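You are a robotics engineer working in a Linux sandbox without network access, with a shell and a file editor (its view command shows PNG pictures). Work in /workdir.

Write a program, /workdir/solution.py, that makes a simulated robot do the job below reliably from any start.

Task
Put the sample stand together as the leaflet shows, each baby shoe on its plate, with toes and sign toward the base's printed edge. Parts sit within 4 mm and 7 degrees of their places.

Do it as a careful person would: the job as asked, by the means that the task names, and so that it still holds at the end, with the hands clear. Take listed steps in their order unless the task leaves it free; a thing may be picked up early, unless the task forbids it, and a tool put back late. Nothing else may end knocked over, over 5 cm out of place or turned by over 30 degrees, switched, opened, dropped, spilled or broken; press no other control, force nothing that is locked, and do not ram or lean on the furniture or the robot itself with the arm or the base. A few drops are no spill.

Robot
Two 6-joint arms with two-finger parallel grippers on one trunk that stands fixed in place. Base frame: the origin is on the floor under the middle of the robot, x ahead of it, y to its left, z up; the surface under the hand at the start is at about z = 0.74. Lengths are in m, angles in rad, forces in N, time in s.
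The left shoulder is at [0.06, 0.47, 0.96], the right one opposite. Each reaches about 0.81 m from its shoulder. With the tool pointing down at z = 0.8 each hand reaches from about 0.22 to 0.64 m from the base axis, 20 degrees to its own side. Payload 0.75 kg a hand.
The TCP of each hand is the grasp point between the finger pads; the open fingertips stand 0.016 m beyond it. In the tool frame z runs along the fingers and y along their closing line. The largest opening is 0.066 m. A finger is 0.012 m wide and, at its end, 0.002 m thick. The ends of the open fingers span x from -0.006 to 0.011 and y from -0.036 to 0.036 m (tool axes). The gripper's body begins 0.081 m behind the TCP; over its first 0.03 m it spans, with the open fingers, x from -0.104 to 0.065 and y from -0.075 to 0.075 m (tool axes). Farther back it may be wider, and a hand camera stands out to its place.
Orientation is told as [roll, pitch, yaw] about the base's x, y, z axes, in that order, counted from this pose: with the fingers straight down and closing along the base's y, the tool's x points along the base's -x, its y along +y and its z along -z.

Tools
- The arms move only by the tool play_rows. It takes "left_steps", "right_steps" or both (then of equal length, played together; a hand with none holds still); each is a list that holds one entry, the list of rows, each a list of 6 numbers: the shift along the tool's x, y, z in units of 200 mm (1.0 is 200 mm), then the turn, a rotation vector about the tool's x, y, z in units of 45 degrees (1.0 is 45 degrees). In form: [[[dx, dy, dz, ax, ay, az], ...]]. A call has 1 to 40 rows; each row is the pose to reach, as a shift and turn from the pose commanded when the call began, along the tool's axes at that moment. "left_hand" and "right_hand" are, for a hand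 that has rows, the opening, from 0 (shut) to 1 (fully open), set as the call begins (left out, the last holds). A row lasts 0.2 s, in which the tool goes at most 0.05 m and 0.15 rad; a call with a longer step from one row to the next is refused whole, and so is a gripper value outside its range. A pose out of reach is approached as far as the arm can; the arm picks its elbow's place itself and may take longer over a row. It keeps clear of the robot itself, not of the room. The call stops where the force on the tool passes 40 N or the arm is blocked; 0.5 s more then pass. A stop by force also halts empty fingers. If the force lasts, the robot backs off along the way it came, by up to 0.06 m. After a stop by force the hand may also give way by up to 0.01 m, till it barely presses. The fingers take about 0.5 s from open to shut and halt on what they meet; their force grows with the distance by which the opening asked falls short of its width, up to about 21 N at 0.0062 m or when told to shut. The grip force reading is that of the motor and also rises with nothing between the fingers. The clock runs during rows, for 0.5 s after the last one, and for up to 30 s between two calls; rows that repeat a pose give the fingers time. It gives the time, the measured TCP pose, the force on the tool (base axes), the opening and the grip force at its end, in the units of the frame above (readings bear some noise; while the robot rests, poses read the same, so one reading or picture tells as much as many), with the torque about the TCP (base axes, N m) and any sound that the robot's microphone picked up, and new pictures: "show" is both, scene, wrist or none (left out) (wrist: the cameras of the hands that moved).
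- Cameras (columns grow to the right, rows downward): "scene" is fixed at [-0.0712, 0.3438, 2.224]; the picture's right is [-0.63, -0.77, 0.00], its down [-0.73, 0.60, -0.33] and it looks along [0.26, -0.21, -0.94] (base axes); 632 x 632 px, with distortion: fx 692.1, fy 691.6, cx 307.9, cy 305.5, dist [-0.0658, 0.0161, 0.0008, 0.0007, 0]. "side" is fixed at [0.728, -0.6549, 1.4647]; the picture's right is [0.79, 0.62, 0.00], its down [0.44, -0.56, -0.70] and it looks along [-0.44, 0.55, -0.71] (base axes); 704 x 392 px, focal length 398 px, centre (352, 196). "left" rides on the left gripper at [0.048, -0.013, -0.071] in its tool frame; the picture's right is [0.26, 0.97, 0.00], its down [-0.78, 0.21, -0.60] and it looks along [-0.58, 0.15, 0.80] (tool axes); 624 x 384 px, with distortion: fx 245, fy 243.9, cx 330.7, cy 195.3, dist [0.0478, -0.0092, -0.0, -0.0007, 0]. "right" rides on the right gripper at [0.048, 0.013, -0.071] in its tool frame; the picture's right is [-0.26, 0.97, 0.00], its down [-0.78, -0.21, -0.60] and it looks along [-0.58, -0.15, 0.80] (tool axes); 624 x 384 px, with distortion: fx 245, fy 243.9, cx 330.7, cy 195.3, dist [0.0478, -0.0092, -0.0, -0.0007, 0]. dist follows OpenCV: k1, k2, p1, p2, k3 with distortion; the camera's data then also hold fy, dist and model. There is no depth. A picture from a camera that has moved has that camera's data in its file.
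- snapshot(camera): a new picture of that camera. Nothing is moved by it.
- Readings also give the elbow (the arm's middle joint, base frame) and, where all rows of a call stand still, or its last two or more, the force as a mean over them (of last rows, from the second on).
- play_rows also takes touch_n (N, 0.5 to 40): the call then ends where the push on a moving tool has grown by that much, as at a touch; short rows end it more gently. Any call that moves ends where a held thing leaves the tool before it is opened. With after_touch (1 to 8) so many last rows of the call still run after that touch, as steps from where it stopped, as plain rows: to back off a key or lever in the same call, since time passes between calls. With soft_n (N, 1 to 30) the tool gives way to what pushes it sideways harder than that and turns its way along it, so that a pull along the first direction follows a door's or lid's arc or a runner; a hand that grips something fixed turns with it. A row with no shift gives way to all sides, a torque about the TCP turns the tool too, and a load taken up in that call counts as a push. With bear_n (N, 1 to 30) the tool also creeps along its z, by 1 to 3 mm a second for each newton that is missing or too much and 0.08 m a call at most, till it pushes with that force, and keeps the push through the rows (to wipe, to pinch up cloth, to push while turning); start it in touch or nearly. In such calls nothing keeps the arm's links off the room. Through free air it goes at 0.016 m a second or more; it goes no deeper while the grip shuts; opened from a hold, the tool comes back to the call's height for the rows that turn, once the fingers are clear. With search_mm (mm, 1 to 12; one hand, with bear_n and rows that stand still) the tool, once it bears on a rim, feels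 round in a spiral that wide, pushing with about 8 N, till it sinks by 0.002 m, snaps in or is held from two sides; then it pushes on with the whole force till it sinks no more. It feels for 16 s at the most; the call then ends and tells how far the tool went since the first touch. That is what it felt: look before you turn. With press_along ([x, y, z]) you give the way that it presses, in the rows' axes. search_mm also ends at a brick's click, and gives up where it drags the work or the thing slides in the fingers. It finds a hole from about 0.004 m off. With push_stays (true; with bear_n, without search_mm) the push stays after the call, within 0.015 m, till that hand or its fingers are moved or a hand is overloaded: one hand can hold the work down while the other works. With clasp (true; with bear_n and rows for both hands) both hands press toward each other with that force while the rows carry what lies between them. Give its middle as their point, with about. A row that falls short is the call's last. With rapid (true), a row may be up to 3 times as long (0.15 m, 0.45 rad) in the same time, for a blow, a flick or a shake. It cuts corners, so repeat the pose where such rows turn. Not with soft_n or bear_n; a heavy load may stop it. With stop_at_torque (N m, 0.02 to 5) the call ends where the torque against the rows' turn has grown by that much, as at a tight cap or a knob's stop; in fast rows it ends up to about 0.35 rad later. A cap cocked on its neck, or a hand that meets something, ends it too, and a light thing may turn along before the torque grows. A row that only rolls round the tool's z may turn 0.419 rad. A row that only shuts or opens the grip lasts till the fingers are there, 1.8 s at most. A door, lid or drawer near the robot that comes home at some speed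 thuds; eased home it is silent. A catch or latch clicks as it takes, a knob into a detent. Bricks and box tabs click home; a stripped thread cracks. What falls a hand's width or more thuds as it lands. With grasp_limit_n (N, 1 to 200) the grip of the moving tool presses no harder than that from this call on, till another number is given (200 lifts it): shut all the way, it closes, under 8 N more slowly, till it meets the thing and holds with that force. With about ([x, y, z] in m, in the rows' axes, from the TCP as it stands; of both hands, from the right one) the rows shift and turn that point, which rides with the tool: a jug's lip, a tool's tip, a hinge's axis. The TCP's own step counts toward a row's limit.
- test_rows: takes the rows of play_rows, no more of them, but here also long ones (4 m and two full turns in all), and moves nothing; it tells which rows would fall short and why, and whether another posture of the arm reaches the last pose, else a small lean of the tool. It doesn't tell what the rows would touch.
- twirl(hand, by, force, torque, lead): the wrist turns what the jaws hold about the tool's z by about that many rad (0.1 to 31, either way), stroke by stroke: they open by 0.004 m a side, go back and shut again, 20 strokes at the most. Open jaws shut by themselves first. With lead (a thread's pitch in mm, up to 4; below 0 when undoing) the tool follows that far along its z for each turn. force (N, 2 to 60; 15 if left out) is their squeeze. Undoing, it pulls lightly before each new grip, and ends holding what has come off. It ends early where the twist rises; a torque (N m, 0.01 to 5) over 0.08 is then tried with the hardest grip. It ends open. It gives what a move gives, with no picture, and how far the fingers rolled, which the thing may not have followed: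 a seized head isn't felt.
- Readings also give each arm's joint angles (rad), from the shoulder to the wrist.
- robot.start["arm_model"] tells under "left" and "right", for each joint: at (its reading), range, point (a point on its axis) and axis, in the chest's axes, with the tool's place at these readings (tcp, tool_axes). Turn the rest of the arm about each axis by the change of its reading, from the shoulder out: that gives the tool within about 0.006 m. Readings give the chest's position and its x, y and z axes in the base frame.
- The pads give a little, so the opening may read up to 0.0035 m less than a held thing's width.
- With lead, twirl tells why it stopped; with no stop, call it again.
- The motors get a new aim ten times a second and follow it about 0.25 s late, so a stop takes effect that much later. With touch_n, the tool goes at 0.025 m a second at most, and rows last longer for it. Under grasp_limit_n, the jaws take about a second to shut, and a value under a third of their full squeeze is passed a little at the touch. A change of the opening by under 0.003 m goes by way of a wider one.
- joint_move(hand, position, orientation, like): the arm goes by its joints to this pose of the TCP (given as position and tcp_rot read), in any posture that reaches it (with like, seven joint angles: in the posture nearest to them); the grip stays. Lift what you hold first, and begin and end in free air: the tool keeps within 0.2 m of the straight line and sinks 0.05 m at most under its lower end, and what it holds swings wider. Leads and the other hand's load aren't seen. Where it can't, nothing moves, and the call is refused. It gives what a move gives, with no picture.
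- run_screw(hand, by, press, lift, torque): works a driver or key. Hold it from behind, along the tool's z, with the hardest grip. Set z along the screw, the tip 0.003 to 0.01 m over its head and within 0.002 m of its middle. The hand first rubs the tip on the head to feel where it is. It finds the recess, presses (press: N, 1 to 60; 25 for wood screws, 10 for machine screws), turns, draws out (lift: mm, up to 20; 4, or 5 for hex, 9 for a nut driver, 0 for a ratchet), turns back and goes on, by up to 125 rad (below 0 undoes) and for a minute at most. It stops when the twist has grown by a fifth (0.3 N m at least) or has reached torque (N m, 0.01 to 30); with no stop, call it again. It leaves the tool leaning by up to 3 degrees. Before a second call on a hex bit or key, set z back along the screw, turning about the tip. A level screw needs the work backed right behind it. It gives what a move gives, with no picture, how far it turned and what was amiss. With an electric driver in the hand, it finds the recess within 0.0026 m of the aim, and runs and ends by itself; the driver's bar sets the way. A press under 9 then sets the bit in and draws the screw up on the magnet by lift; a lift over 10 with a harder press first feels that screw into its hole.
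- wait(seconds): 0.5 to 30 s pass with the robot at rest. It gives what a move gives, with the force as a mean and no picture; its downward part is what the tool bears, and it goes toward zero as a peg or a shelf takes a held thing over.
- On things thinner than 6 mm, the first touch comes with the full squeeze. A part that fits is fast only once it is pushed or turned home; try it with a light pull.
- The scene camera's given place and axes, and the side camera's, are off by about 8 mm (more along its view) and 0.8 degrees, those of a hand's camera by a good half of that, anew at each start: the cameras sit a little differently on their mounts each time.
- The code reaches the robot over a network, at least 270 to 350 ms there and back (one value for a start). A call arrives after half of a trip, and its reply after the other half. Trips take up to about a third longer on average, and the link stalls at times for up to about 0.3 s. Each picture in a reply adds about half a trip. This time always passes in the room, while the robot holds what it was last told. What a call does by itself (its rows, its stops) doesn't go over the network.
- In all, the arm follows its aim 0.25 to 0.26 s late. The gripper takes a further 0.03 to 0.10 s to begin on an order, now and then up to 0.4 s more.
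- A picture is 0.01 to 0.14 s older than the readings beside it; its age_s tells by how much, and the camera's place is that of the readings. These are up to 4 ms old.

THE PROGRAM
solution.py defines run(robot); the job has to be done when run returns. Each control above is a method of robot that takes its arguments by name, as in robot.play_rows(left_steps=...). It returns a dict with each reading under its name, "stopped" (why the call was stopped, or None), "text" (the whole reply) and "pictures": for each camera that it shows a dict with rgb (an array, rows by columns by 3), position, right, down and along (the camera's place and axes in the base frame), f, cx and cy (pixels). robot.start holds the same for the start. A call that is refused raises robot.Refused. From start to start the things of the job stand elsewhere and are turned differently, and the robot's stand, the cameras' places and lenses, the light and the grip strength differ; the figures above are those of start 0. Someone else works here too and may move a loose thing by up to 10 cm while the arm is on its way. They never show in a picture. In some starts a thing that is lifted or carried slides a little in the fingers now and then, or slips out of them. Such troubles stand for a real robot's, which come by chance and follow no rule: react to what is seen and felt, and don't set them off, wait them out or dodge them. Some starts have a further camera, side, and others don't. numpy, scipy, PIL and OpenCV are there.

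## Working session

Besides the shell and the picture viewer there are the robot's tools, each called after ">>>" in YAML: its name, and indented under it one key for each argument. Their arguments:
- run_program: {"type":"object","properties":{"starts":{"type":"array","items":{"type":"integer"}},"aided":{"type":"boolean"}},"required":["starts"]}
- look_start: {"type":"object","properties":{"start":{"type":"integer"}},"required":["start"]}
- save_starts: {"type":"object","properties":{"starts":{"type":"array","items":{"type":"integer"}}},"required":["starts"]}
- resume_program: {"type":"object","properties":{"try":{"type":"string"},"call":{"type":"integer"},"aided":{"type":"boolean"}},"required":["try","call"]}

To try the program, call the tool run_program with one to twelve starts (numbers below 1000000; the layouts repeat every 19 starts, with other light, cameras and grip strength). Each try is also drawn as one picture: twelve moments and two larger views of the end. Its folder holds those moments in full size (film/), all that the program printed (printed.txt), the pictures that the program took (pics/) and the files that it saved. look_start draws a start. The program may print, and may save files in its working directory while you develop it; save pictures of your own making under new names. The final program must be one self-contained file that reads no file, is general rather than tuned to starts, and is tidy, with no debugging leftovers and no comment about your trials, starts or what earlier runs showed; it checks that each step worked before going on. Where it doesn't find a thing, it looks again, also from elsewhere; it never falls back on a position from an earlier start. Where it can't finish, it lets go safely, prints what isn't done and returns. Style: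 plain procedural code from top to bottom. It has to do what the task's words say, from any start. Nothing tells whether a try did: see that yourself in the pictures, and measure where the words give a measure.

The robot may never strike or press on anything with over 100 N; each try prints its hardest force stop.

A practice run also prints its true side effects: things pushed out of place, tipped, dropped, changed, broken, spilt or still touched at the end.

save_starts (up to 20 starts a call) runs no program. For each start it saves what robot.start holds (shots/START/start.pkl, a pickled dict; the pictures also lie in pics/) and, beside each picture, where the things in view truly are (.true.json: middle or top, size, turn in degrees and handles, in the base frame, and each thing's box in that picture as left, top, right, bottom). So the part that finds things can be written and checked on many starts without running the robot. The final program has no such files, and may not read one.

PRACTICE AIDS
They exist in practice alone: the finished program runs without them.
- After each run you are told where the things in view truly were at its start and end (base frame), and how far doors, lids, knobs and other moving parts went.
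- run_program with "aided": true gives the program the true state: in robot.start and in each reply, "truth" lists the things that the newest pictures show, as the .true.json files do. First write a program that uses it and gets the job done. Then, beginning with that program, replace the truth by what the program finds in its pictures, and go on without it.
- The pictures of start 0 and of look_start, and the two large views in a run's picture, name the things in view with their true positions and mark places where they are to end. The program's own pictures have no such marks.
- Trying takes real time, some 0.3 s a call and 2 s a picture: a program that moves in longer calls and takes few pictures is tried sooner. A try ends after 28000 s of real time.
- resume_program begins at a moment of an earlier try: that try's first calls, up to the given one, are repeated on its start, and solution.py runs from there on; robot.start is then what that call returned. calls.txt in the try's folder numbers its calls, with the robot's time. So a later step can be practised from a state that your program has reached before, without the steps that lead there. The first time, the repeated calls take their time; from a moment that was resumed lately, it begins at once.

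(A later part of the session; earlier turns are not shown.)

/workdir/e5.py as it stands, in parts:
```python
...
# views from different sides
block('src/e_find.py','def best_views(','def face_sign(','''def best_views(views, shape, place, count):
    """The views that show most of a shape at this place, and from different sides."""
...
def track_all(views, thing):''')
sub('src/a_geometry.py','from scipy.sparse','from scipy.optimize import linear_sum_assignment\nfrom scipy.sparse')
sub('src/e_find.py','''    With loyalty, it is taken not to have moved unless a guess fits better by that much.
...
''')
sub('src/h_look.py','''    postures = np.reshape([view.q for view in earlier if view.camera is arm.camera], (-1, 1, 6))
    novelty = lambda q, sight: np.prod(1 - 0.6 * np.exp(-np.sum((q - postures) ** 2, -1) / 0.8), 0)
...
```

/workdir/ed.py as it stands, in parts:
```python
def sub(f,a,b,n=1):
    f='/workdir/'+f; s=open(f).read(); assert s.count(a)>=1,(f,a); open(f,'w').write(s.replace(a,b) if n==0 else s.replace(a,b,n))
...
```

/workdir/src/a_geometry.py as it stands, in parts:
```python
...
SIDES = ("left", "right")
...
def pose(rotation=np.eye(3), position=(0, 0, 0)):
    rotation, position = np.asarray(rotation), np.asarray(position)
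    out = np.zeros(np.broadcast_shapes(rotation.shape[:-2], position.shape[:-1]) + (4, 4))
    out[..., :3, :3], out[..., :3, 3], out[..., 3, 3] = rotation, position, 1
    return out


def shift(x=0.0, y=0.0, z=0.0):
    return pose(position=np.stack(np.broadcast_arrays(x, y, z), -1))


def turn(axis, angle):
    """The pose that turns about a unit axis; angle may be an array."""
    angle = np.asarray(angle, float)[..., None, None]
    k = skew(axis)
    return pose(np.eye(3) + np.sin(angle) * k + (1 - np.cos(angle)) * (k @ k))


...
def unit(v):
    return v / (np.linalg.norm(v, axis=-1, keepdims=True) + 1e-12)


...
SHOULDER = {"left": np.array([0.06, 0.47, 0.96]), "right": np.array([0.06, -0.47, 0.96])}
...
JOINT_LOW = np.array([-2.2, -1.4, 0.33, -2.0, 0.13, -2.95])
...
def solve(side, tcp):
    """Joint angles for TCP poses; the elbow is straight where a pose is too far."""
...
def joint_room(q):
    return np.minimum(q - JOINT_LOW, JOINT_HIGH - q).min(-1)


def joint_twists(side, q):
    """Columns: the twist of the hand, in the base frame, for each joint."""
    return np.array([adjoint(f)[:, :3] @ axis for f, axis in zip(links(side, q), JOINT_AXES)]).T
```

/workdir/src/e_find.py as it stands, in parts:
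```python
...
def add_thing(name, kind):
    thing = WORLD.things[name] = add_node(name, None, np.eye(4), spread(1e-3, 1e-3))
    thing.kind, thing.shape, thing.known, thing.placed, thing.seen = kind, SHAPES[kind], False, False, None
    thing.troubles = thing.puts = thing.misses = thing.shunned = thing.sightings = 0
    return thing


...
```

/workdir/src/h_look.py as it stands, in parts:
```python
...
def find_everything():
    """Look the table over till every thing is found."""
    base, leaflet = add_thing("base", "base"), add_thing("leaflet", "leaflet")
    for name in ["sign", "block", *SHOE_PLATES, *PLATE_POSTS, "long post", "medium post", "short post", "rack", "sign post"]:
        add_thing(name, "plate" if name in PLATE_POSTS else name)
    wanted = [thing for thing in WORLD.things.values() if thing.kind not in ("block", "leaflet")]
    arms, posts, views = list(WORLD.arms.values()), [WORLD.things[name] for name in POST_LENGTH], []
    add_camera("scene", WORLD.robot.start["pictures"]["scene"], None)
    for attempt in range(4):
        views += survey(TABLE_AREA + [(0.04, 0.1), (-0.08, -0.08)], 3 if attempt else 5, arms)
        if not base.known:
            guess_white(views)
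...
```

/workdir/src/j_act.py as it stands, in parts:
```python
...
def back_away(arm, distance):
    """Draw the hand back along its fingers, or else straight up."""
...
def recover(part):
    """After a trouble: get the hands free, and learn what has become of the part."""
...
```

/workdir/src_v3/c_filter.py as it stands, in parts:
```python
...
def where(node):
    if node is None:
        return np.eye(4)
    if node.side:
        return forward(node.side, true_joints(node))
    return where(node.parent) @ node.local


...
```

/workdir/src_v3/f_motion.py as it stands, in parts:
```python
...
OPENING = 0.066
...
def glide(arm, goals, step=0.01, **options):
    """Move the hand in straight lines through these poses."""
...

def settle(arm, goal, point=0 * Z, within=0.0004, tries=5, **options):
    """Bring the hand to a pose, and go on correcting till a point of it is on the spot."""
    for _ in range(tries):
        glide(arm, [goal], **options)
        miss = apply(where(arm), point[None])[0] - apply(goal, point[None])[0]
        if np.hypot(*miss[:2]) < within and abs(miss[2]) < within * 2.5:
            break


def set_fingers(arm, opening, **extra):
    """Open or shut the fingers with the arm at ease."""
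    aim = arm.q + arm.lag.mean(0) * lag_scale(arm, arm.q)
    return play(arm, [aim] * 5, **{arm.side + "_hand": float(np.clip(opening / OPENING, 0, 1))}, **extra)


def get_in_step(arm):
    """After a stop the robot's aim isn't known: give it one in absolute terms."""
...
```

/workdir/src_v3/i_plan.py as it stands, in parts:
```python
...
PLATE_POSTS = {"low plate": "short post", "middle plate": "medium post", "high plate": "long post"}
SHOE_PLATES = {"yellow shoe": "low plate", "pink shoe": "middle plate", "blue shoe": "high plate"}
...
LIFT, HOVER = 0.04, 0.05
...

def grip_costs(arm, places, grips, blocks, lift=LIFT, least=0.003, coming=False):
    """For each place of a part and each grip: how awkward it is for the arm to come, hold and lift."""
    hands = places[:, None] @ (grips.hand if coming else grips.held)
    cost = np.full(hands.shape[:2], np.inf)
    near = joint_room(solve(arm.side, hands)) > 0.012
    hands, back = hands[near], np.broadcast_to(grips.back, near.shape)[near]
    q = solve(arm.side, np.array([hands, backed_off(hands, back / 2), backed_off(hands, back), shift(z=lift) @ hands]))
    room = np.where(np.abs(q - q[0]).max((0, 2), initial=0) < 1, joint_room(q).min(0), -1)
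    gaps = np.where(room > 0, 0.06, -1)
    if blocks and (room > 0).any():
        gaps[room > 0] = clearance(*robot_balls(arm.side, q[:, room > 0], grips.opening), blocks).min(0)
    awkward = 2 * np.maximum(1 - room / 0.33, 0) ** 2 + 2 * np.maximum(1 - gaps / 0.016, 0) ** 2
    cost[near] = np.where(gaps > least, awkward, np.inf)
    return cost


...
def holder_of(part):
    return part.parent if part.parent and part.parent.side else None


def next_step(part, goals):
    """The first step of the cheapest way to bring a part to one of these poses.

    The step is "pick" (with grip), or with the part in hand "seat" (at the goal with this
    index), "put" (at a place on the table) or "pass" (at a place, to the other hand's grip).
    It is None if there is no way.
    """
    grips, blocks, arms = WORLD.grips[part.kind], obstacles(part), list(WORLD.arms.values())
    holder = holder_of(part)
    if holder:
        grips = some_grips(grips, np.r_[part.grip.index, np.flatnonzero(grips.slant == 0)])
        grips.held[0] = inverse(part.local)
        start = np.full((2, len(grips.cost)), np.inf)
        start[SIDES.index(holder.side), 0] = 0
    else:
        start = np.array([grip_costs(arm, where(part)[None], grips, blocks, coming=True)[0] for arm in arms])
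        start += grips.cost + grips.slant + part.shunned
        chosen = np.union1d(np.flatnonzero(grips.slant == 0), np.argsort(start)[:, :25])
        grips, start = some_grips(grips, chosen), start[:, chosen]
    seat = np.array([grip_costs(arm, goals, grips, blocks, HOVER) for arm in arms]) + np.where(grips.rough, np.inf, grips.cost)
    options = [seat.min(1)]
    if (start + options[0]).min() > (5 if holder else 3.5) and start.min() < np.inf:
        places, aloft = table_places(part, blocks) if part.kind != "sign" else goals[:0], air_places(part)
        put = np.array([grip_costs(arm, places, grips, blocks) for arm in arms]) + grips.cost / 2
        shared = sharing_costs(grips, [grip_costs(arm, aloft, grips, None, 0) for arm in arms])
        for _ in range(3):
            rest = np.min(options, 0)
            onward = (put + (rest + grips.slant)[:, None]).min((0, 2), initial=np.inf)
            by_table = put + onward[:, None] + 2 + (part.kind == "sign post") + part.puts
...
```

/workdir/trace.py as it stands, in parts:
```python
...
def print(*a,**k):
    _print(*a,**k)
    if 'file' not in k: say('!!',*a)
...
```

```bash
cd /workdir; cat src/j_act.py
```

```text
# ---------------------------------------------------------------- taking hold and letting go

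SLIDE = spread((0.004, 0.08, 0.004), (0.005, 0.0002, 0.005))


def confirm(arm, thing, reply=None):
    """Look at a thing that the hand is about to go near; it may have been moved, or misjudged from afar."""
    views = look(arm, reply, skip=thing)
    spins = np.pi / 8 * (np.arange(-3, 5) if thing.kind == "sign post" else np.arange(-1, 3) if thing.kind in POST_LENGTH else np.zeros(1))
    if not track_afresh(views, thing, thing.local @ turn(Z, spins), spread((0.01, 0.01, 0.12), (0.005, 0.005, 0.002)), loyalty=0.06):
        thing.misses = 9
        raise Trouble(f"the {thing.name} isn't seen where it was")


def pinch_in(part):
    """The pose, in a held part, of the spot between the finger pads."""
    return inverse(part.local) @ shift(*PINCH)


def in_fingers(arm, grip):
    return arm.width > grip.width - (0.007 if grip.width > 0.01 else 0.003)


def check_hold(arm, part, reply=None):
    """Look with a part in hand, and take in whether it has slid in the fingers."""
    if not in_fingers(arm, part.grip):
        raise Trouble(f"the {part.name} is no longer in the {arm.name}")
    track_afresh(look(arm, reply, skip=part)[::-1], part, [part.local], SLIDE, pinch_in(part), loyalty=0.03)


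def take_hold(arm, part, grip):
    """Come at a part, looking again on the way, and shut the fingers on it."""
    goal = lambda back: backed_off(where(part) @ grip.hand, back)
    planned = where(part)

    def as_planned(reply):
        confirm(arm, part, reply)
        distance, angle = apart(planned, where(part))
        return distance < 0.015 and angle < 0.12

    if not as_planned(travel(arm, goal(grip.back + 0.01), grip.opening, show="wrist", rest=3)):
        return False
    if not as_planned(glide(arm, [goal(grip.back)], show="wrist")):
        return False
    arm.near = True
    look(arm, glide(arm, [goal(0.018)], show="wrist"))
    if part.seen is False and not as_planned(None):
        back_away(arm, grip.back)
        return False
    settle(arm, goal(0.018), PINCH, 0.002, 2)
    settle(arm, goal(0), PINCH, 0.0008, 3)
    set_fingers(arm, 0)
    if not in_fingers(arm, grip) or arm.width > grip.width + (0.012 if grip.rough else 0.004 if grip.width > 0.02 else 0.0015):
        part.misses = 9 * (holder_of(part) is None)
        raise Trouble(f"the {arm.name} has missed the {part.name}")
    attach(part, arm)
    part.grip, part.placed = grip, False
    # The fingers bring the part to their middle and, unless the grip is rough, turn it square.
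    pinch, slant = pinch_in(part), np.abs(to_twist(inverse(grip.hand) @ grip.held)).max()
    loosen(part, spread((0.03 + slant, 0.01, 0.04 + slant), (0.0003, 0.003, 0.0003)), pinch)
    if not grip.rough:
        held = grip.held @ shift(*PINCH)
        miss = to_twist(inverse(held) @ pinch)
        soft = 3 if "shoe" in part.kind else 1
        measure((adjoint(inverse(pinch)) @ sensitivity(part, arm))[[0, 2, 4]], miss[[0, 2, 4]], np.multiply((0.012, 0.012, 0.0005), soft))
    return True


def pick(arm, part, grip):
    make_way(arm)
    if take_hold(arm, part, grip):
        up = where(part)[:3, 2] if part.kind == "sign" else Z
        reply = glide(arm, [shift(*up * LIFT) @ where(arm)], 0.004, show="wrist")
        arm.near = False
        if grip.rough:
            pinch = pinch_in(part)
            turned = [part.local @ pose(position=pinch[:3, 3]) @ turn(Z, spin) @ pose(position=-pinch[:3, 3])
                      for spin in np.radians((0, -15, 15, -30, 30))]
            track_afresh(look(arm, reply, skip=part), part, turned, spread((0.06, 0.04, 0.1), 0.001), pinch)
        check_hold(arm, part, reply)


def back_away(arm, distance):
    """Draw the hand back along its fingers, or else straight up."""
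    ways = [backed_off(where(arm), distance), shift(z=distance) @ where(arm), shift(z=0.02) @ backed_off(where(arm), 0.02)]
    rooms = [joint_room(solve(arm.side, straight(where(arm), way, 0.01))).min() for way in ways]
    reply = glide(arm, [ways[np.argmax(np.minimum(rooms, -0.03))]], 0.007, show="wrist")
    arm.near = False
    return reply


def let_go(arm, part, support):
    """Open the fingers and draw back; the part now rests on the support (None is the table)."""
    attach(part, support)
    loosen(part, spread(0.025, (0.0008, 0.0008, 0.002)))
    set_fingers(arm, part.grip.opening)
    return back_away(arm, part.grip.back)


def carry(arm, part, place):
    """Bring the part in hand to a pose."""
    make_way(arm)
    check_hold(arm, part, travel(arm, place @ inverse(part.local), show="wrist", rest=3))


def put(arm, part, place):
    """Stand a part on the table, to take it up again with a better grip."""
    part.puts += 1
    carry(arm, part, shift(z=LIFT) @ place)
    arm.near = True
    check_hold(arm, part, glide(arm, [shift(z=0.008) @ place @ inverse(part.local)], show="wrist"))
    glide(arm, [shift(z=0.005) @ place @ inverse(part.local)])
    glide(arm, [shift(z=-0.002) @ place @ inverse(part.local)], 0.001, free=False)
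    reply = let_go(arm, part, None)
    believe(part, None, place, spread((0.002, 0.002, 9), (9, 9, 0.0003)))
    confirm(arm, part, reply)


def pass_over(giver, part, place, grip):
    """Hold the part out for the other hand, and let go once that has it."""
    carry(giver, part, place)
    taker, first = other_arm(giver), part.grip
    loosen(part, spread(0.004, 0.0005))
    if take_hold(taker, part, grip):
        set_fingers(giver, first.opening)
        back_away(giver, first.back)
        taker.near = False
        park(giver)
        loosen(part, SLIDE / 4, pinch_in(part))
        check_hold(taker, part)


# ---------------------------------------------------------------- setting parts in


def entry_of(name):
    """How a part goes in: tilted, it dips a corner short of the opening and slides on till it catches.

    A post rocks in its hole and goes along with the slide, so the slide has to outrun it.
    """
    diagonals, depth = [(1, 1), (-1, -1), (1, -1), (-1, 1)], BASE_TOP - HOLE_FLOOR
    rock = lambda length: (HOLE - POST) / depth * (length - depth / 2)
    if name in HOLES:
        return Bag(depth=depth, tilt=0.14, dip=0.0016, ways=diagonals, short=0.0016, past=0.0012)
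    if name in PLATE_POSTS:
        past = rock(POST_LENGTH[PLATE_POSTS[name]]) + 0.0015
        return Bag(depth=SOCKET_DEPTH, tilt=-0.14, dip=0.0028, ways=diagonals, short=0.0022, past=past)
    return Bag(depth=SIGN_POST_TOP - SLOT_FLOOR, tilt=0.2, dip=0.001, ways=[(0, 1), (0, -1)], short=0.0015,
               past=rock(SIGN_POST_TOP) + 0.001)


def sight_host(arm, part, host, reply):
    check_hold(arm, part, reply)
    for thing in (host, WORLD.things["base"]):
        if thing.seen is False and thing.misses > 1 and not host.seen:
            thing.misses = 9
            raise Trouble(f"the {thing.name} isn't seen where it was")


def nearest_symmetry(part):
    host, seat = seat_of(part.name)
    return min(symmetries(part.kind), key=lambda symmetry: apart(seat @ symmetry, relative(part, host))[1])


def offset_from_seat(part):
    """The twist from the nearest of a part's proper poses to its pose, in the axes of its seat."""
    host, seat = seat_of(part.name)
    return to_twist(inverse(seat) @ relative(part, host) @ inverse(nearest_symmetry(part)))


def is_seated(part):
    """What sits in a hole or socket can't be off sideways, so there the pictures get more leeway."""
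    off = offset_from_seat(part)
    sideways = 0.003 if part.name in SHOE_PLATES or part.name == "sign" else 0.006
    return np.hypot(*off[3:5]) < sideways and abs(off[5]) < 0.0035 and np.linalg.norm(off[:3]) < 0.1


def take_as_upright(part):
    """A post rights itself in its hole, and the plate with it; both may stay turned a little."""
    base, seat = seat_of(part.name)
    spin = turn(Z, np.clip(offset_from_seat(part)[2], -0.09, 0.09) * (part.kind not in POST_LENGTH))
    relocate(part, base, seat @ spin @ nearest_symmetry(part), spread((0.005, 0.005, 0.02), 0.0003))


def beside_slot(arm, sign, post):
    """Whether the sign has come down beside its post, which has given way."""
    leans = post.local @ shift(z=0.01) @ turn(X, (-0.042, 0.042)) @ shift(z=-0.01)
    track_afresh(look(arm, skip=post), post, leans, spread(0.005, 0.0002), loyalty=0.1)
    off = offset_from_seat(sign)
    take_as_upright(post)
    return abs(off[4]) > 0.005 or off[5] < -0.003


def insert(arm, part, symmetry):
    """Work the part in hand into its hole, socket or slot, and push it home."""
    (host, seat), entry = seat_of(part.name), entry_of(part.name)
    mouth = lambda: where(host) @ seat @ shift(z=entry.depth)
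    foot = lambda: (inverse(mouth()) @ where(part) @ inverse(symmetry))[:3, 3]
    foot_in_hand = lambda: (part.local @ inverse(symmetry))[:3, 3]

    def hand_at(way, along, z, tilt=1.0, spin=0.0):
        lean = turn(unit(np.cross(Z, (*way, 0))), entry.tilt * tilt) @ turn(Z, spin)
        return mouth() @ shift(*np.multiply(way, along), z) @ lean @ symmetry @ inverse(part.local)

    def feel_for_opening(way, short, past):
        """Touch down; then slide with hardly any weight, since friction would hold the part, and press."""
        glide(arm, [hand_at(way, short, -0.0015)], 0.001, free=False)
        sunk, along = max(foot()[2] - 0.0012, -0.002), np.full(2, past + 0.0008)
        for spin in (0, 0.03, -0.03):
            glide(arm, [hand_at(way, along, foot()[2] - 0.0006, spin=spin)], 0.0007, free=False)
            glide(arm, [hand_at(way, past - 0.0007, -0.004, spin=spin)], 0.001, free=False)
            if foot()[2] < min(sunk, -0.0007):
                return True
            along = along + np.clip(0.7 * (past - foot()[:2] * way), 0, 0.002)
        return False

    def push_home(way):
        for _ in range(6):
            was = foot()[2]
            glide(arm, [hand_at(way, 0, max(was - 0.006, -entry.depth - 0.0025), 0)], 0.002, free=False)
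            if foot()[2] > was - 0.001:
                break
        return foot()[2] < 0.005 - entry.depth

    for attempt in range(4):
        q = solve(arm.side, np.array([hand_at(way, 0, 0) for way in entry.ways]))
        gaps = clearance(*robot_balls(arm.side, q, arm.width), obstacles())
        ease = np.minimum(joint_room(q) / 0.15, 1) + np.minimum(gaps / 0.012, 1)
        ease[(attempt + part.troubles) % len(q)] += 0.3
        way, wider = entry.ways[ease.argmax()], 0.0004 * attempt
        short, past, over = -entry.short - wider, entry.past + wider, entry.dip + 0.003
        sight_host(arm, part, host, glide(arm, [hand_at(way, short, over + 0.006)], show="wrist"))
        arm.near = True
        sight_host(arm, part, host, glide(arm, [hand_at(way, short, over)], show="wrist"))
        settle(arm, hand_at(way, short, over), foot_in_hand(), 0.0005)
        if feel_for_opening(way, short, past):
            glide(arm, [hand_at(way, past / 3, -0.006, 0.3), hand_at(way, 0, -0.0075, 0)], 0.0015, free=False)
            if part.kind == "sign":
                check_hold(arm, part)
                settle(arm, hand_at(way, 0, -0.009, 0), foot_in_hand(), 0.0007, 3, free=False)
            home = push_home(way)
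            if part.kind == "plate":
                check_hold(arm, part)
                home = foot()[2] < 0.003 - entry.depth or push_home(way)
            if home and not (part.kind == "sign" and beside_slot(arm, part, host)):
                return
        glide(arm, [shift(z=over + 0.004 - foot()[2]) @ where(arm)], 0.003)
    raise Trouble(f"the {part.name} doesn't go in")


def lower_shoe(arm, shoe):
    """Set the shoe down on its plate, again if it is seen to have come down off its spot."""
    plate, seat = seat_of(shoe.name)
    hand_at = lambda z: where(plate) @ seat @ shift(z=z) @ inverse(shoe.local)
    sight_host(arm, shoe, plate, glide(arm, [hand_at(0.025)], show="wrist"))
    arm.near = True
    for _ in range(3):
        sight_host(arm, shoe, plate, glide(arm, [hand_at(0.01)], 0.005, show="wrist"))
        settle(arm, hand_at(0.009), shoe.local[:3, 3], 0.0006)
        check_hold(arm, shoe, glide(arm, [hand_at(-0.0012)], 0.0015, free=False, show="wrist"))
        off = offset_from_seat(shoe)
        if np.hypot(*off[3:5]) < 0.0016 and off[5] < 0.0025:
            break


def set_in(arm, part, index):
    """Carry a part to its seat, set it in, let go and check."""
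    (host, seat), symmetry = seat_of(part.name), symmetries(part.kind)[index]
    carry(arm, part, shift(z=HOVER) @ where(host) @ seat @ symmetry)
    watch(arm, part, shift(z=0.015) @ where(host) @ seat @ symmetry, WORLD.things.get(PLATE_POSTS.get(part.name), host))
    sight_host(arm, part, host, None)
    if part.name in SHOE_PLATES:
        lower_shoe(arm, part)
    else:
        insert(arm, part, symmetry)
    look(arm, let_go(arm, part, host))
    if not part.seen:
        look_over(arm, part, 1, (0.12, 0.22))
    if not part.seen:
        confirm(arm, part)
    part.placed = is_seated(part)
    if not part.placed:
        raise Trouble(f"the {part.name} isn't in its place")
    if host.kind == "base":
        take_as_upright(part)


# ---------------------------------------------------------------- the job


def recover(part):
    """After a trouble: get the hands free, and learn what has become of the part."""
    part.troubles += 1
    for arm in WORLD.arms.values():
        if not arm.in_step:
            get_in_step(arm)
        holds = holder_of(part) is arm
        if holds and not in_fingers(arm, part.grip):
            attach(part, None)
            part.known, holds = False, False
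        if holds and arm.near:
            glide(arm, [shift(z=0.03) @ where(arm)], 0.004)
        elif arm.near:
            set_fingers(arm, max(min(arm.width + 0.02, OPENING), WORLD.grips[part.kind].opening))
            back_away(arm, 0.06)
        arm.near = False


def update_lost(part):
    """Find the part again if it is lost, and any other loose thing that has gone from its spot."""
    for thing in WORLD.things.values():
        loose = thing.parent is None and thing.kind not in ("leaflet", "block")
        if thing is part and not thing.known or loose and thing.known and thing.misses > 3:
            if not find_again(thing, fallen=not thing.known) and thing is part:
                raise Defeat(f"the {part.name} can't be found")
            thing.misses = 0
        elif thing is part and thing.misses > 3 and not holder_of(thing):
            attach(thing, None)
            thing.known = False
            return update_lost(part)


def bring_home(part, step):
    """Carry a part to its place, in as many steps as that takes."""
    for _ in range(16):
        try:
            update_lost(part)
            step = step or next_step(part, goals_of(part.name))
            if step.what == "pick":
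                pick(step.arm, part, step.grip)
            elif step.what == "put":
                put(step.arm, part, step.place)
            elif step.what == "pass":
                pass_over(step.arm, part, step.place, step.grip)
            elif step.what == "seat":
                set_in(step.arm, part, step.index)
            else:
                raise Trouble(f"no way is seen to bring the {part.name} to its place")
        except Trouble as trouble:
            print(f"{part.name}: {trouble}")
            if step and step.what == "pick" and not holder_of(part) and part.misses < 4:
                part.shunned = part.shunned + 1.5 * (np.abs(WORLD.grips[part.kind].hand - step.grip.hand).max((1, 2)) < 0.2)
            recover(part)
        if part.placed:
            return
        step = None
    raise Defeat(f"the {part.name} won't come to its place")


def not_done():
    return [name for names in STEPS for name in names if name not in WORLD.things or not WORLD.things[name].placed]


def assemble():
    for names in STEPS:
        while todo := [name for name in names if name in not_done()]:
            bring_home(*easiest(todo))


def check_stand():
    """Look the stand over with both hands, and mark the shoes and the sign if they are out of place."""
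    parts = [WORLD.things[name] for name in (*SHOE_PLATES, "sign")]
    points, views, seen = np.vstack([edge_points(part, 25) for part in parts]), [], set()
    for part in parts:
        loosen(part, spread(0.01, 0.001))
    for arm in WORLD.arms.values():
        make_way(arm)
        for _ in range(2):
            views += look_at(arm, points, (0.2, 0.3), views, subjects=parts)
            seen |= {part for part in parts if part.seen}
    for part in parts:
        if part not in seen and part.misses:
            arm = nearest_arms(middle(part))[0]
            make_way(arm)
            found = track_afresh(look_over(arm, part, 1, (0.14, 0.24)), part, [part.local], spread(0.06, 0.005))
            part.misses = 0 if found else 9
        part.placed = part.misses < 9 and is_seated(part)


def clear_hands():
    """Put down what is still held, and draw the arms back."""
    for part in [thing for thing in WORLD.things.values() if holder_of(thing)]:
        recover(part)
        if arm := holder_of(part):
            blocks = obstacles(part)
            places = table_places(part, blocks)
            grip = Bag(held=inverse(part.local)[None], back=part.grip.back, opening=part.grip.opening)
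            put(arm, part, places[grip_costs(arm, places, grip, blocks).argmin()])
    for arm in WORLD.arms.values():
        park(arm)


def run(robot):
    try:
        get_ready(robot)
        WORLD.grips = {kind: make_grips(kind) for kind in (*HOLES, "plate", *SHOE_PLATES, "sign")}
        find_everything()
        for _ in range(3):
            assemble()
            check_stand()
            if not not_done():
                break
    except (Trouble, Defeat, robot.Refused) as reason:
        print(f"stopped: {reason}")
    try:
        clear_hands()
    except (Trouble, robot.Refused) as reason:
        print(f"the hands may not be clear: {reason}")
    print("not in place: " + ", ".join(not_done()) if not_done() else "the stand is put together")
```

```bash
cd /workdir; cat dev.py; echo ------; cat trace.py; echo -----; cat sm.py; echo ----; cat seg.sh; echo ----; cat ed.py; echo ----; cat fo.py; echo; echo ---; cat ld.py; ls runs; df -h /workdir | tail -1
```

```text
import pickle,glob,time,sys,os,resource
np.set_printoptions(precision=1,suppress=True,linewidth=170)
NM={'stand base':'base','shoe plate':'plate','purple sign':'sign','sign block':'block','post rack':'rack','yellow baby shoe':'yellow shoe','pink baby shoe':'pink shoe','light blue baby shoe':'blue shoe'}
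U=np.array([57.3,57.3,57.3,1e3,1e3,1e3])
def tpose(t):
    n=NM.get(t['name'],t['name']); s=SHAPES[n]; c=(s.low+s.high)/2
    P=pose(position=t['centre'])@turn(Z,np.radians(t['yaw']))@pose(position=-c)
    if P[2,3]<.747: P[2,3]=.746 if n=='sign' else .745 if P[2,3]>.743 else .74
    return n,P
def overlay(view,fits,sc=2):
    im=cv2.resize((255*(view.rgb/255.)**.7).astype(np.uint8),None,fx=sc,fy=sc,interpolation=cv2.INTER_CUBIC)
    for f in fits:
        if f is None: continue
        for u,w in zip(f.lines.pixels,f.worth):
            cv2.circle(im,tuple(int(x) for x in np.round(((u+.5)*sc-.5)*16)),14,(0,255,0) if w>.4 else (0,80,255) if w>.12 else (255,0,0),-1,cv2.LINE_AA,4)
    return im
def truth_of(th,T):
    c=middle(th); tt=[t for t in T if th.kind==NM.get(t['name'],t['name']) and 'size' in t]
    if not tt: return None
    t=min(tt,key=lambda t:np.linalg.norm(t['centre']-c)); R=where(th); yaw=np.degrees(np.arctan2(R[1,0],R[0,0]))
    m=90 if th.kind in POST_LENGTH else 180 if th.kind in('sign post','rack','block') else 360
    return (c-t['centre'])*1e3,(yaw-t['yaw']+m/2)%m-m/2,t
def tap(robot):
    """log all replies"""
    WORLD.log=[]; WORLD.truth={}
    def keep(r):
        for t in r.get('truth',[]):
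            if 'size' in t: WORLD.truth[t['name'],tuple(t['centre'])]=t
    keep(robot.start)
    R=Bag(start=robot.start,Refused=robot.Refused)
    def wrap(n):
        def f(**k):
            r=getattr(robot,n)(**k); keep(r)
            WORLD.log.append((n,k,{**r,'pictures':{c:{**p,'rgb':None} for c,p in r.get('pictures',{}).items()}}))
            for c,p in r.get('pictures',{}).items(): cv2.imwrite(f'st/{len(WORLD.log):03d}{c}.png',p['rgb'][...,::-1])
            return r
        return f
    for n in('play_rows','snapshot','joint_move','wait'): setattr(R,n,wrap(n))
    return R
def aid_init():
    k=0
    for t in WORLD.truth.values():
        n,P=tpose(t); key=n
        if n=='plate': k+=1; key=f'plate {k}'
        th=add_thing(key,n); relocate(th,None,P,spread((.002,.002,.02),(.003,.003,.0003))); th.known=True
    WORLD.unknown=[]
SHOT=[0]
def shot(view,tag):
    SHOT[0]+=1; cv2.imwrite(f'o{SHOT[0]:02d}_{tag}.png',overlay(view,[t.fit for t in WORLD.things.values() if getattr(t,'seen',None) is not None])[::-1,::-1,::-1])
------
import sys,traceback,functools
_run=run; LOG=open('trace.txt','w')
def say(*a): print(*a,file=LOG,flush=True)
_print=print
def print(*a,**k):
    _print(*a,**k)
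    if 'file' not in k: say('!!',*a)
def last_truth():
    T={}
    for n,k,r in WORLD.log[-3:] or []:
        for name in {t['name'] for t in r.get('truth',[])}: T[name]=[t for t in r['truth'] if t['name']==name]
    return [t for v in T.values() for t in v]
def err(t):
    e=truth_of(t,last_truth()) if t.known else None
    if not e: return '-'
    b=WORLD.things['base']; eb=truth_of(b,[x for n,k,r in WORLD.log[::-1] for x in r.get('truth',[]) if x['name']=='stand base'][:1]) if b.known and t is not b else None
    d=e[0]-(eb[0] if eb else 0)
    return '('+','.join(f'{v:.0f}' for v in d)+f')y{e[1]:.0f}t{e[2]["tilt"]}'
def brief(v):
    if isinstance(v,Bag): return getattr(v,'name',None) or ('grip '+gdesc(v) if hasattr(v,'held') else getattr(v,'what','.'))
    if isinstance(v,np.ndarray) and v.shape==(4,4): return str(v[:3,3]*1e3)
    return '' if isinstance(v,(dict,list,np.ndarray)) else str(v)
def gdesc(g):
    H=g.held; p=apply(H,PINCH[None])[0]; return f"({p[0]*1e3:.0f},{p[1]*1e3:.0f},{p[2]*1e3:.0f})p{np.degrees(np.arctan2(-H[2,0],-H[2,2])):.0f}s{g.slant:.1f}"
def traced(n):
    f=globals()[n]
    def g(*a,**k):
        if n!='watch': say(f'#{len(WORLD.log)}',n,*[brief(v) for v in a])
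        for v in a[::-1]:
            if isinstance(v,Bag) and hasattr(v,'kind') and n!='find_again': WORLD.focus=v
        if n in('find_again','recover'): dump(n)
        r=f(*a,**k)
        if n=='set_in': say('   seated',SEAT[0])
        if n=='watch' and not a[0].watched: say('!! unwatched')
        if n=='check_stand': say('   final',*[f'{x[:4]} {offset_from_seat(WORLD.things[x])*U}' for x in (*SHOE_PLATES,'sign')])
        if n=='find_again': say('   found',r,f'{a[0].support:.2f}',err(a[0]))
        return r
    globals()[n]=g
for n in('pick','put','pass_over','set_in','find_again','recover','watch','check_stand','clear_hands'): traced(n)
SEAT=[0]; _is=is_seated
def is_seated(p):
    SEAT[0]=offset_from_seat(p)*U; return _is(p)
def dump(tag):
    flat=lambda n:{k:(('@',v.name) if isinstance(v,Bag) and hasattr(v,'at') else vars(v) if k=='grip' else v) for k,v in vars(n).items() if k not in('shape','fit','rays')}
    pickle.dump(dict(nodes=[flat(n) for n in WORLD.nodes],cov=WORLD.cov,unknown=WORLD.unknown,spots=getattr(WORLD,'table_spots',None)),open(f'st/{len(WORLD.log):03d}{tag}.pkl','wb'))
os.makedirs('st',exist_ok=True)
FITS={}; _track=track
def track(view,thing):
    r=_track(view,thing)
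    if r is not None: FITS[view.camera.name,thing.name]=(r,thing.fit)
    else: FITS.pop((view.camera.name,thing.name),None)
    return r
def after_look(views,tag):
    t=getattr(WORLD,'focus',None)
    if t is None: return
    o=f'  #{len(WORLD.log)} {tag} w{views[-1].camera.parent.width*1e3:.1f}'
    fs=lambda x:','.join((lambda r:'-' if not r else f'{"T" if r[0] else "F"}{r[1].support*100:.0f}/{r[1].surprise:.0f}')(FITS.get((v.camera.name,x.name))) for v in views)
    for x in [t]+([seat_of(t.name)[0]] if t.name in sum(ALL,[]) and (holder_of(t) or t.parent) else []): o+=f" | {x.name[:6]} {fs(x)} {err(x)}"
    o+=''.join(f' [{x.name} {fs(x)}]' for x in WORLD.things.values() if x.seen is False and x is not t)
    say(o)
    for v,s in zip(views[::-1],('','w')):
        cv2.imwrite(f'o{len(WORLD.log):03d}{s}.jpg',overlay(v,[f[1] for (c,n),f in FITS.items() if c==v.camera.name])[::-1,::-1,::-1])
ALL=[list(s) for s in STEPS]
_rem,_rec,_conf=remember,recall,confirm
def remember(): return (*_rem(),dict(FITS))
def recall(m): _rec(m); FITS.clear(); FITS.update(m[2])
def confirm(arm,thing,reply=None):
    was=thing.local
    try: _conf(arm,thing,reply)
    finally:
        m=to_twist(inverse(was)@thing.local)*U; after_look(WORLD.last_views,'conf'+(f' MOVED{m}' if np.abs(m).max()>5 else ''))
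_look,_hold,_glide,_find=look,check_hold,glide,find_everything
def look(arm,reply=None,skip=None):
    FITS.clear(); dump('look'); v=_look(arm,reply,skip); WORLD.last_views=v
    if skip is None: after_look(v,'look')
    return v
def check_hold(arm,part,reply=None):
    was=part.local; _hold(arm,part,reply); m=to_twist(inverse(was)@part.local)*U
    after_look(WORLD.last_views,'hold'+(f' MOVED{m}' if np.abs(m).max()>1.5 else ''))
def glide(arm,goals,*a,**k):
    r=_glide(arm,goals,*a,**k); t=getattr(WORLD,'focus',None)
    if k.get('free') is False and t and holder_of(t): say(f'    #{len(WORLD.log)} at',offset_from_seat(t)*U,'miss',(goals[-1][:3,3]-where(arm)[:3,3])*1e3)
    return r
def find_everything():
    try: _find()
    finally:
        o=''
        for th in WORLD.things.values():
            e=truth_of(th,WORLD.truth.values()) if th.known else None
            o+=f"{th.name} "+(f"{getattr(th,'support',0):.2f} " if th.known else 'MISSING ')+(f"{np.linalg.norm(e[0]):.0f}/{e[1]:.0f}; " if e else '; ')
        say(f'#{len(WORLD.log)} FOUND',o)
def run(robot):
    t0=time.time(); robot=tap(robot)
    try: _run(robot)
    except Exception: say('!!',traceback.format_exc()); _print(traceback.format_exc()[-400:])
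    finally:
        say('real',round(time.time()-t0),'cpu',round(time.process_time()),'MB',resource.getrusage(resource.RUSAGE_SELF).ru_maxrss//1024); pickle.dump((robot.start,WORLD.log),open('log.pkl','wb'))
-----
"""summary of runs: python3 sm.py RUN [starts]"""
import pickle,sys,glob,re,numpy as np
np.set_printoptions(precision=0,suppress=True,linewidth=170)
NOM={'short post':[(-100,-25,32.5)],'medium post':[(0,-25,47.5)],'long post':[(100,-25,62.5)],'sign post':[(0,82,96)],'shoe plate':[(-100,-25,58.5),(0,-25,88.5),(100,-25,118.5)],
 'yellow baby shoe':[(-100,-20.5,98.5)],'pink baby shoe':[(0,-20.5,128.5)],'light blue baby shoe':[(100,-20.5,158.5)],'purple sign':[(0,82,210)]}
for run in sorted(glob.glob(f'/workdir/runs/{int(sys.argv[1]):03d}_*'),key=lambda r:int(r.split('start')[-1])):
    s=run.split('start')[-1]
    if sys.argv[2:] and s not in sys.argv[2:]: continue
    L=open(run+'/trace.txt').read().split('\n'); print('=====',s,L[-2]); last=''
    for l in L:
        m=re.match(r' *#(\d+)',l); last=m.group(1) if m else last
        if 'FOUND' in l:
            bad=[p for p in l.split('FOUND')[1].split(';') if 'MISSING' in p or (re.search(r'(\d+)/(-?\d+)',p) and 'leaflet' not in p and (int(re.search(r'(\d+)/(-?\d+)',p)[1])>14 or abs(int(re.search(r'(\d+)/(-?\d+)',p)[2]))>6))]
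            print(l.split('FOUND')[0],'found',';'.join(bad))
        elif l.startswith('!!') or '   found' in l or l.startswith('  File') or 'Error' in l: print(last,l[:150])
        elif re.search(r'^#\d+ (put|pass_over)',l): print(l[:70])
        elif 'MOVED' in l and max(abs(float(x)) for x in re.search(r'MOVED\[(.*?)\]',l)[1].split())>4.5: print(re.sub(r'\s+',' ',l)[:130])
    att={}
    cur=None
    for l in L:
        m=re.match(r'#\d+ set_in \w+ hand (.*) \d',l)
        if m: cur=m[1]
        if ' at [' in l and cur and 'shoe' not in cur:
            v=[float(x) for x in re.search(r'at \[(.*?)\]',l)[1].split()]; att.setdefault(cur,[]).append(np.hypot(v[0],v[1])>4)
    print('  rounds',{k:int(sum(v)) for k,v in att.items() if sum(v)>=5})
    try: start,log=pickle.load(open(run+'/log.pkl','rb'))
    except Exception: continue
    T={}
    for n,a,r in log:
        for name in {t['name'] for t in r.get('truth',[])}: T[name]=[t for t in r['truth'] if t['name']==name]
    if 'stand base' not in T: continue
    B=T['stand base'][0]; y=np.radians(B['yaw']); R=np.array([[np.cos(y),np.sin(y),0],[-np.sin(y),np.cos(y),0],[0,0,1]]); o=''
    for name in NOM:
        for t in T.get(name,[]):
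            p=R@(np.array(t['centre'])-B['centre'])*1e3+(0,0,12); d=min((p-n for n in NOM[name]),key=np.linalg.norm)
            m=90 if 'post' in name else 360; dy=(t['yaw']-B['yaw']+(0 if 'sign' in name else 180)+m/2)%m-m/2
            if np.linalg.norm(d)>2.2 or abs(dy)>3 or t['tilt']>1 or 'baby' in name or 'purple' in name: o+=f" {name[:6]} ({d[0]:.0f},{d[1]:.0f},{d[2]:.0f})y{dy:.0f}t{t['tilt']};"
    print('  end:',o)
----
#!/bin/bash
# seg.sh RUN START FROM TO
awk -v a=$3 -v b=$4 '{ if (match($0,/#[0-9]+/)) n=substr($0,RSTART+1,RLENGTH-1)+0; if (n>=a && n<=b) print }' /workdir/runs/$(printf %03d $1)_start$2/trace.txt | sed 's/  */ /g; s/\[ /[/g; s/ \]/]/g' | cut -c1-${5:-150}
----
def sub(f,a,b,n=1):
    f='/workdir/'+f; s=open(f).read(); assert s.count(a)>=1,(f,a); open(f,'w').write(s.replace(a,b) if n==0 else s.replace(a,b,n))
def block(f,a,b,new):
    f='/workdir/'+f; s=open(f).read(); i=s.index(a); j=s.index(b,i+1) if b else len(s); open(f,'w').write(s[:i]+new+s[j:])
----
"""offline replay of the finding stage: python3 fo.py RUN:START ..."""
exec(open('ld.py').read())
import re
def prepare(run,s):
    open_run(run,s); tr=open(RUN+'/trace.txt').read(); K=int(re.search(r'#(\d+) FOUND',tr)[1])
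    ks=sorted(int(re.search(r'(\d+)look',f)[1]) for f in glob.glob(RUN+'/st/*look.pkl')); ks=[k for k in ks if k<=K]
    load_state(ks[-1]); views=[]
    for t in WORLD.things.values():
        if t.kind not in('base','leaflet'): t.known=False
    for k in range(ks[0],K+1):
        r=reply(k)
        if 'left_position' in r: note(r)
        if k in ks: views+=[make_view(WORLD.cameras[c],p) for c,p in r['pictures'].items() if c!='scene']
    T={}
    for n,a,r in [(0,0,START)]+LOGS[:K]:
        for t in r.get('truth',[]):
            if 'size' in t: T[t['name'],tuple(t['centre'])]=t
    T2={}
    for n,a,r in LOGS:
        for t in r.get('truth',[]):
            if t['name']=='post rack': T2['rack']=t
    return views,list(T.values())+list(T2.values())
def report(T):
    o=''; eb=truth_of(WORLD.things['base'],T)[0]
    for th in WORLD.things.values():
        if th.kind in('base','leaflet','block'): continue
        e=truth_of(th,T) if th.known else None
        if not th.known: o+=f' {th.name} MISSING;'
        elif e and (np.linalg.norm(e[0]-eb)>9 or abs(e[1])>6 or th.support<.5): o+=f" {th.name} {th.support:.2f} {np.linalg.norm(e[0]-eb):.0f}/{e[1]:.0f};"
    return o
ALLRUNS=[(20,s) for s in (0,1,5,6,7,9,10,13)]+[(19,s) for s in (2,3,4,8,11,12)]
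if __name__=='__main__':
  for run,s in [tuple(map(int,a.split(':'))) for a in sys.argv[1:]] or ALLRUNS:
    views,T=prepare(run,s); t0=time.time()
    for th in WORLD.things.values():
        if th.kind not in('base','leaflet','block') and locate(th,views):
            track_in(best_views(views,th.shape,where(th),6)[3:],th); place_block(th)
    P=[WORLD.things[n] for n in POST_LENGTH]
    if all(p.known for p in P):
        tell_posts_apart(views); locate(WORLD.things['rack'],views)
        for p in P+[WORLD.things['sign post']]:
            if p.known: locate(p,views,around(middle(p),.045))
    print(run,s,len(views),round(time.time()-t0),report(T),flush=True)

---
import glob,os
os.environ['OMP_NUM_THREADS']=os.environ['OPENBLAS_NUM_THREADS']='1'
for f in sorted(glob.glob('/workdir/src/[a-z]_*.py')): exec(compile(open(f).read(),f,'exec'))
exec(open('/workdir/dev.py').read())
from mont import sheet
def open_run(r,s):
    global RUN,START,LOGS
    RUN=f'/workdir/runs/{r:03d}_start{s}'; START,LOGS=pickle.load(open(RUN+'/log.pkl','rb'))
    WORLD.cov,WORLD.nodes,WORLD.arms,WORLD.cameras,WORLD.things,WORLD.unknown=np.zeros((0,0)),[],{},{},{},[]
    for side in SIDES:
        arm=WORLD.arms[side]=add_arm(side,solve(side,read_pose(START,side)))
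        arm.camera,arm.lag=add_camera(side,START['pictures'][side],arm),JOINT_LAG.copy(); arm.width,arm.near,arm.watched=START[side+'_grip_width'],False,False
def reply(k):
    r=dict(LOGS[k-1][2]); r['pictures']={c:{**p,'rgb':np.ascontiguousarray(cv2.imread(f'{RUN}/st/{k:03d}{c}.png')[...,::-1])} for c,p in r['pictures'].items()}; return r
def load_state(k,tag='look'):
    d=pickle.load(open(f'{RUN}/st/{k:03d}{tag}.pkl','rb')); rays={n:c.rays for n,c in WORLD.cameras.items()}
    nodes=[Bag(**n) for n in d['nodes']]; by={n.name:n for n in nodes}
    for n in nodes:
        for a,v in list(vars(n).items()):
            if isinstance(v,tuple) and len(v)==2 and v[0]=='@': setattr(n,a,by[v[1]])
        if hasattr(n,'grip'): n.grip=Bag(**n.grip)
        if hasattr(n,'kind'): n.shape=SHAPES[n.kind]; n.fit=None
        if n.name in rays: n.rays=rays[n.name]
    WORLD.nodes,WORLD.cov,WORLD.unknown,WORLD.table_spots=nodes,d['cov'],d['unknown'],d['spots']
    WORLD.arms={n.side:n for n in nodes if n.side}; WORLD.things={n.name:n for n in nodes if hasattr(n,'kind')}; WORLD.cameras={n.name:n for n in nodes if n.name in rays}
def truth_at(k):
    T={}
    for n,a,r in LOGS[:k]:
        for name in {t['name'] for t in r.get('truth',[])}: T[name]=[t for t in r['truth'] if t['name']==name]
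    return [t for v in T.values() for t in v]
002_start16
003_start0
004_start14
005_start16
005_start35
005_start5
006_start16
006_start24
006_start35
006_start5
007_start0
007_start14
007_start16
007_start24
008_start16
009_start16
010_start16
011_start16
012_start9
013_start16
014_start16
015_start16
016_start16
017_start16
018_start1
018_start10
018_start12
018_start16
018_start2
018_start3
018_start4
018_start7
019_start11
019_start12
019_start13
019_start2
019_start3
019_start4
019_start6
019_start8
020_start0
020_start1
020_start10
020_start13
020_start5
020_start6
020_start7
020_start9
/dev/vda        252G  4.5G   77G   6% /
```

```bash
cd /workdir; grep -h '^!!' runs/01[89]*/trace.txt runs/020*/trace.txt | sed 's/[0-9.]\+/N/g' | cut -c1-90 | sort | uniq -c | sort -rn | head -30; grep -l 'no longer' runs/*/trace.txt; grep -c 'hold MOVED' runs/01[89]*/trace.txt runs/020*/trace.txt | tr '\n' ' '
```

```text
     15 !! pink shoe: the pink shoe isn't in its place
     14 !! sign: the sign post isn't seen where it was
     10 !! the stand is put together
     10 !! pink shoe: the middle plate isn't seen where it was
      5 !! yellow shoe: the left hand was stopped: stopped in row N (left hand): the force on the 
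      5 !! sign post: the sign post doesn't go in
      5 !! blue shoe: the left hand was stopped: stopped in row N (left hand): the force on the to
      5 !! blue shoe: the high plate isn't seen where it was
      4 !! yellow shoe: the low plate isn't seen where it was
      4 !! middle plate: the middle plate isn't seen where it was
      4 !! Traceback (most recent call last):
      3 !! yellow shoe: the yellow shoe isn't in its place
      3 !! blue shoe: the blue shoe isn't seen where it was
      3 !! blue shoe: the blue shoe isn't in its place
      2 !! stopped: the pink shoe won't come to its place
      2 !! sign post: the sign post isn't in its place
      2 !! not in place: pink shoe, blue shoe, sign
      2 !! not in place: middle plate, high plate, yellow shoe, pink shoe, blue shoe, sign
      2 !! middle plate: the left hand can't reach
      2 !! medium post: the medium post isn't in its place
      1 !! yellow shoe: the yellow shoe isn't seen where it was
      1 !! yellow shoe: the left hand has missed the yellow shoe
      1 !! the hands may not be clear: the left hand can't reach
      1 !! stopped: the middle plate won't come to its place
      1 !! stopped: the left hand can't reach
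      1 !! stopped: the blue shoe can't be found
      1 !! sign post: the sign post isn't seen where it was
      1 !! sign post: the left hand has missed the sign post
      1 !! short post: the base isn't seen where it was
      1 !! not in place: yellow shoe, blue shoe
runs/018_start1/trace.txt:0 runs/018_start10/trace.txt:2 runs/018_start12/trace.txt:0 runs/018_start16/trace.txt:1 runs/018_start2/trace.txt:0 runs/018_start3/trace.txt:41 runs/018_start4/trace.txt:0 runs/018_start7/trace.txt:1 runs/019_start11/trace.txt:38 runs/019_start12/trace.txt:19 runs/019_start13/trace.txt:11 runs/019_start2/trace.txt:42 runs/019_start3/trace.txt:6 runs/019_start4/trace.txt:20 runs/019_start6/trace.txt:33 runs/019_start8/trace.txt:61 runs/020_start0/trace.txt:3 runs/020_start1/trace.txt:7 runs/020_start10/trace.txt:29 runs/020_start13/trace.txt:1 runs/020_start5/trace.txt:4 runs/020_start6/trace.txt:4 runs/020_start7/trace.txt:5 runs/020_start9/trace.txt:6 
```

```bash
cd /workdir; cat > e6.py <<'EOF'
from ed import *
# order of finding
sub('src/h_look.py','''*PLATE_POSTS, "long post", "medium post", "short post", "rack", "sign post"]''','''*PLATE_POSTS, "sign post", "rack", "long post", "medium post", "short post"]''')
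# failures
sub('src/e_find.py','''    thing.troubles = thing.puts = thing.misses = thing.shunned = thing.sightings = 0
''','''    thing.troubles, thing.puts, thing.misses, thing.sightings, thing.failures = 0, 0, 0, 0, []
''')
sub('src/i_plan.py','''def next_step(part, goals):''','''def failure_costs(part, what, grips):
    """For each arm and grip: the added cost of having failed at this step with a like grip."""
    costs = np.zeros((2, len(grips.cost)))
    for failed, side, hand in part.failures:
        costs[SIDES.index(side)] += 2 * (failed == what) * (np.abs(grips.hand - hand).max((1, 2)) < 0.2)
    return costs


def next_step(part, goals):''')
sub('src/i_plan.py','grips.slant + part.shunned','grips.slant + failure_costs(part, "pick", grips)')
sub('src/i_plan.py','''    seat = np.array([grip_costs(arm, goals, grips, blocks, HOVER) for arm in arms]) + np.where(grips.rough, np.inf, grips.cost)
''','''    seat = np.array([grip_costs(arm, goals, grips, blocks, HOVER, fine=True) for arm in arms])
    seat += np.where(grips.rough, np.inf, grips.cost) + failure_costs(part, "seat", grips)[:, None]
''')
sub('src/i_plan.py','''least=0.003, coming=False):
    """For each place of a part and each grip: how awkward it is for the arm to come, hold and lift."""''','''least=0.003, coming=False, fine=False):
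    """For each place of a part and each grip: how awkward it is for the arm to come, hold and lift.

    For fine work the elbow should be well bent: a stretched arm moves in jerks.
    """''')
sub('src/i_plan.py','''    cost[near] = np.where(gaps > least''','''    awkward += 3 * fine * np.maximum(1 - bend_of(q[0]) / 0.6, 0) ** 2
    cost[near] = np.where(gaps > least''')
sub('src/a_geometry.py','''def joint_twists(''','''def bend_of(q):
    return q[..., 2] - JOINT_LOW[2]


def joint_twists(''')
sub('src/j_act.py','''+ np.minimum(gaps / 0.012, 1)
''','''+ np.minimum(gaps / 0.012, 1) + np.minimum(bend_of(q) / 0.6, 1)
''')
sub('src/f_motion.py','''def settle(''','''def rise(arm, height, step):
    """Lift the hand; where that is out of reach, let it lean as it goes."""
    hand = where(arm)
    leans = turn(unit(np.cross(Z, SHOULDER[arm.side] - hand[:3, 3])), (0, 0.05, -0.05, 0.1, -0.1, 0.2, -0.2))
    goals = shift(*hand[:3, 3] + Z * height) @ leans @ pose(hand[:3, :3])
    return glide(arm, [goals[np.argmax(np.minimum(joint_room(solve(arm.side, goals)), -0.03))]], step)


def settle(''')
sub('src/j_act.py','''        glide(arm, [shift(z=over + 0.004 - foot()[2]) @ where(arm)], 0.003)''','''        rise(arm, over + 0.004 - foot()[2], 0.003)''')
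sub('src/j_act.py','''            glide(arm, [shift(z=0.03) @ where(arm)], 0.004)''','''            rise(arm, 0.03, 0.004)''')
sub('src/j_act.py','''                return True
            along = along''','''                return True
            if np.max(foot()[:2] * way) > past + 0.001:
                break
            along = along''')
sub('src/j_act.py','''            if step and step.what == "pick" and not holder_of(part) and part.misses < 4:
                part.shunned = part.shunned + 1.5 * (np.abs(WORLD.grips[part.kind].hand - step.grip.hand).max((1, 2)) < 0.2)
            recover(part)
''','''            if step and step.what in ("pick", "seat") and all(thing.misses < 9 for thing in WORLD.things.values()):
                part.failures.append((step.what, step.arm.side, (step if step.what == "pick" else part).grip.hand))
            recover(part)
''')
sub('src/j_act.py','''        if holds and arm.near:
            rise(arm, 0.03, 0.004)
        elif arm.near:
            set_fingers(arm, max(min(arm.width + 0.02, OPENING), WORLD.grips[part.kind].opening))
            back_away(arm, 0.06)
        arm.near = False
''','''        try:
            if holds and arm.near:
                rise(arm, 0.03, 0.004)
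            elif arm.near:
                set_fingers(arm, max(min(arm.width + 0.02, OPENING), WORLD.grips[part.kind].opening))
                back_away(arm, 0.06)
        except Trouble as trouble:
            print(f"{part.name}: {trouble}")
            if not arm.in_step:
                get_in_step(arm)
        arm.near = False
''')
EOF
python3 e6.py; sed -i "s/if hasattr(n,'kind'): n.shape=SHAPES\[n.kind\]; n.fit=None/if hasattr(n,'kind'): n.shape=SHAPES[n.kind]; n.fit=None; n.failures=getattr(n,'failures',[])/" ld.py
python3 - <<'EOF'
import re
s=open('/workdir/fo.py').read()
s=s.replace("for th in WORLD.things.values():\n        if th.kind not in('base','leaflet','block') and locate","for th in [WORLD.things[n] for n in ['sign',*SHOE_PLATES,*PLATE_POSTS,'sign post','rack','long post','medium post','short post']]:\n        if th.kind not in('base','leaflet','block') and locate")
open('/workdir/fo.py','w').write(s)
EOF
(python3 fo.py 20:0 20:1 20:5 20:6 20:7 20:9 20:10 > fo1.txt 2>&1 &) ; python3 fo.py 20:13 19:2 19:3 19:4 19:8 19:11 19:12 > fo2.txt 2>&1; sleep 20; cat fo1.txt fo2.txt
```

```text
20 0 20 37  blue shoe 0.50 3/-0;
20 1 14 29  high plate 0.46 2/0;
20 5 14 28  pink shoe 0.45 3/1; high plate 0.50 3/0;
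20 6 14 29 
20 7 20 35 
20 9 14 30 
20 10 20 34 
20 13 20 35 
19 2 14 30  yellow shoe 0.49 2/0; blue shoe 0.48 2/-0;
19 3 20 36 
19 4 14 32 
19 8 20 36 
19 11 20 35 
19 12 14 29  blue shoe 0.47 1/1; high plate 0.50 1/0; sign post 0.69 1/-9;
```

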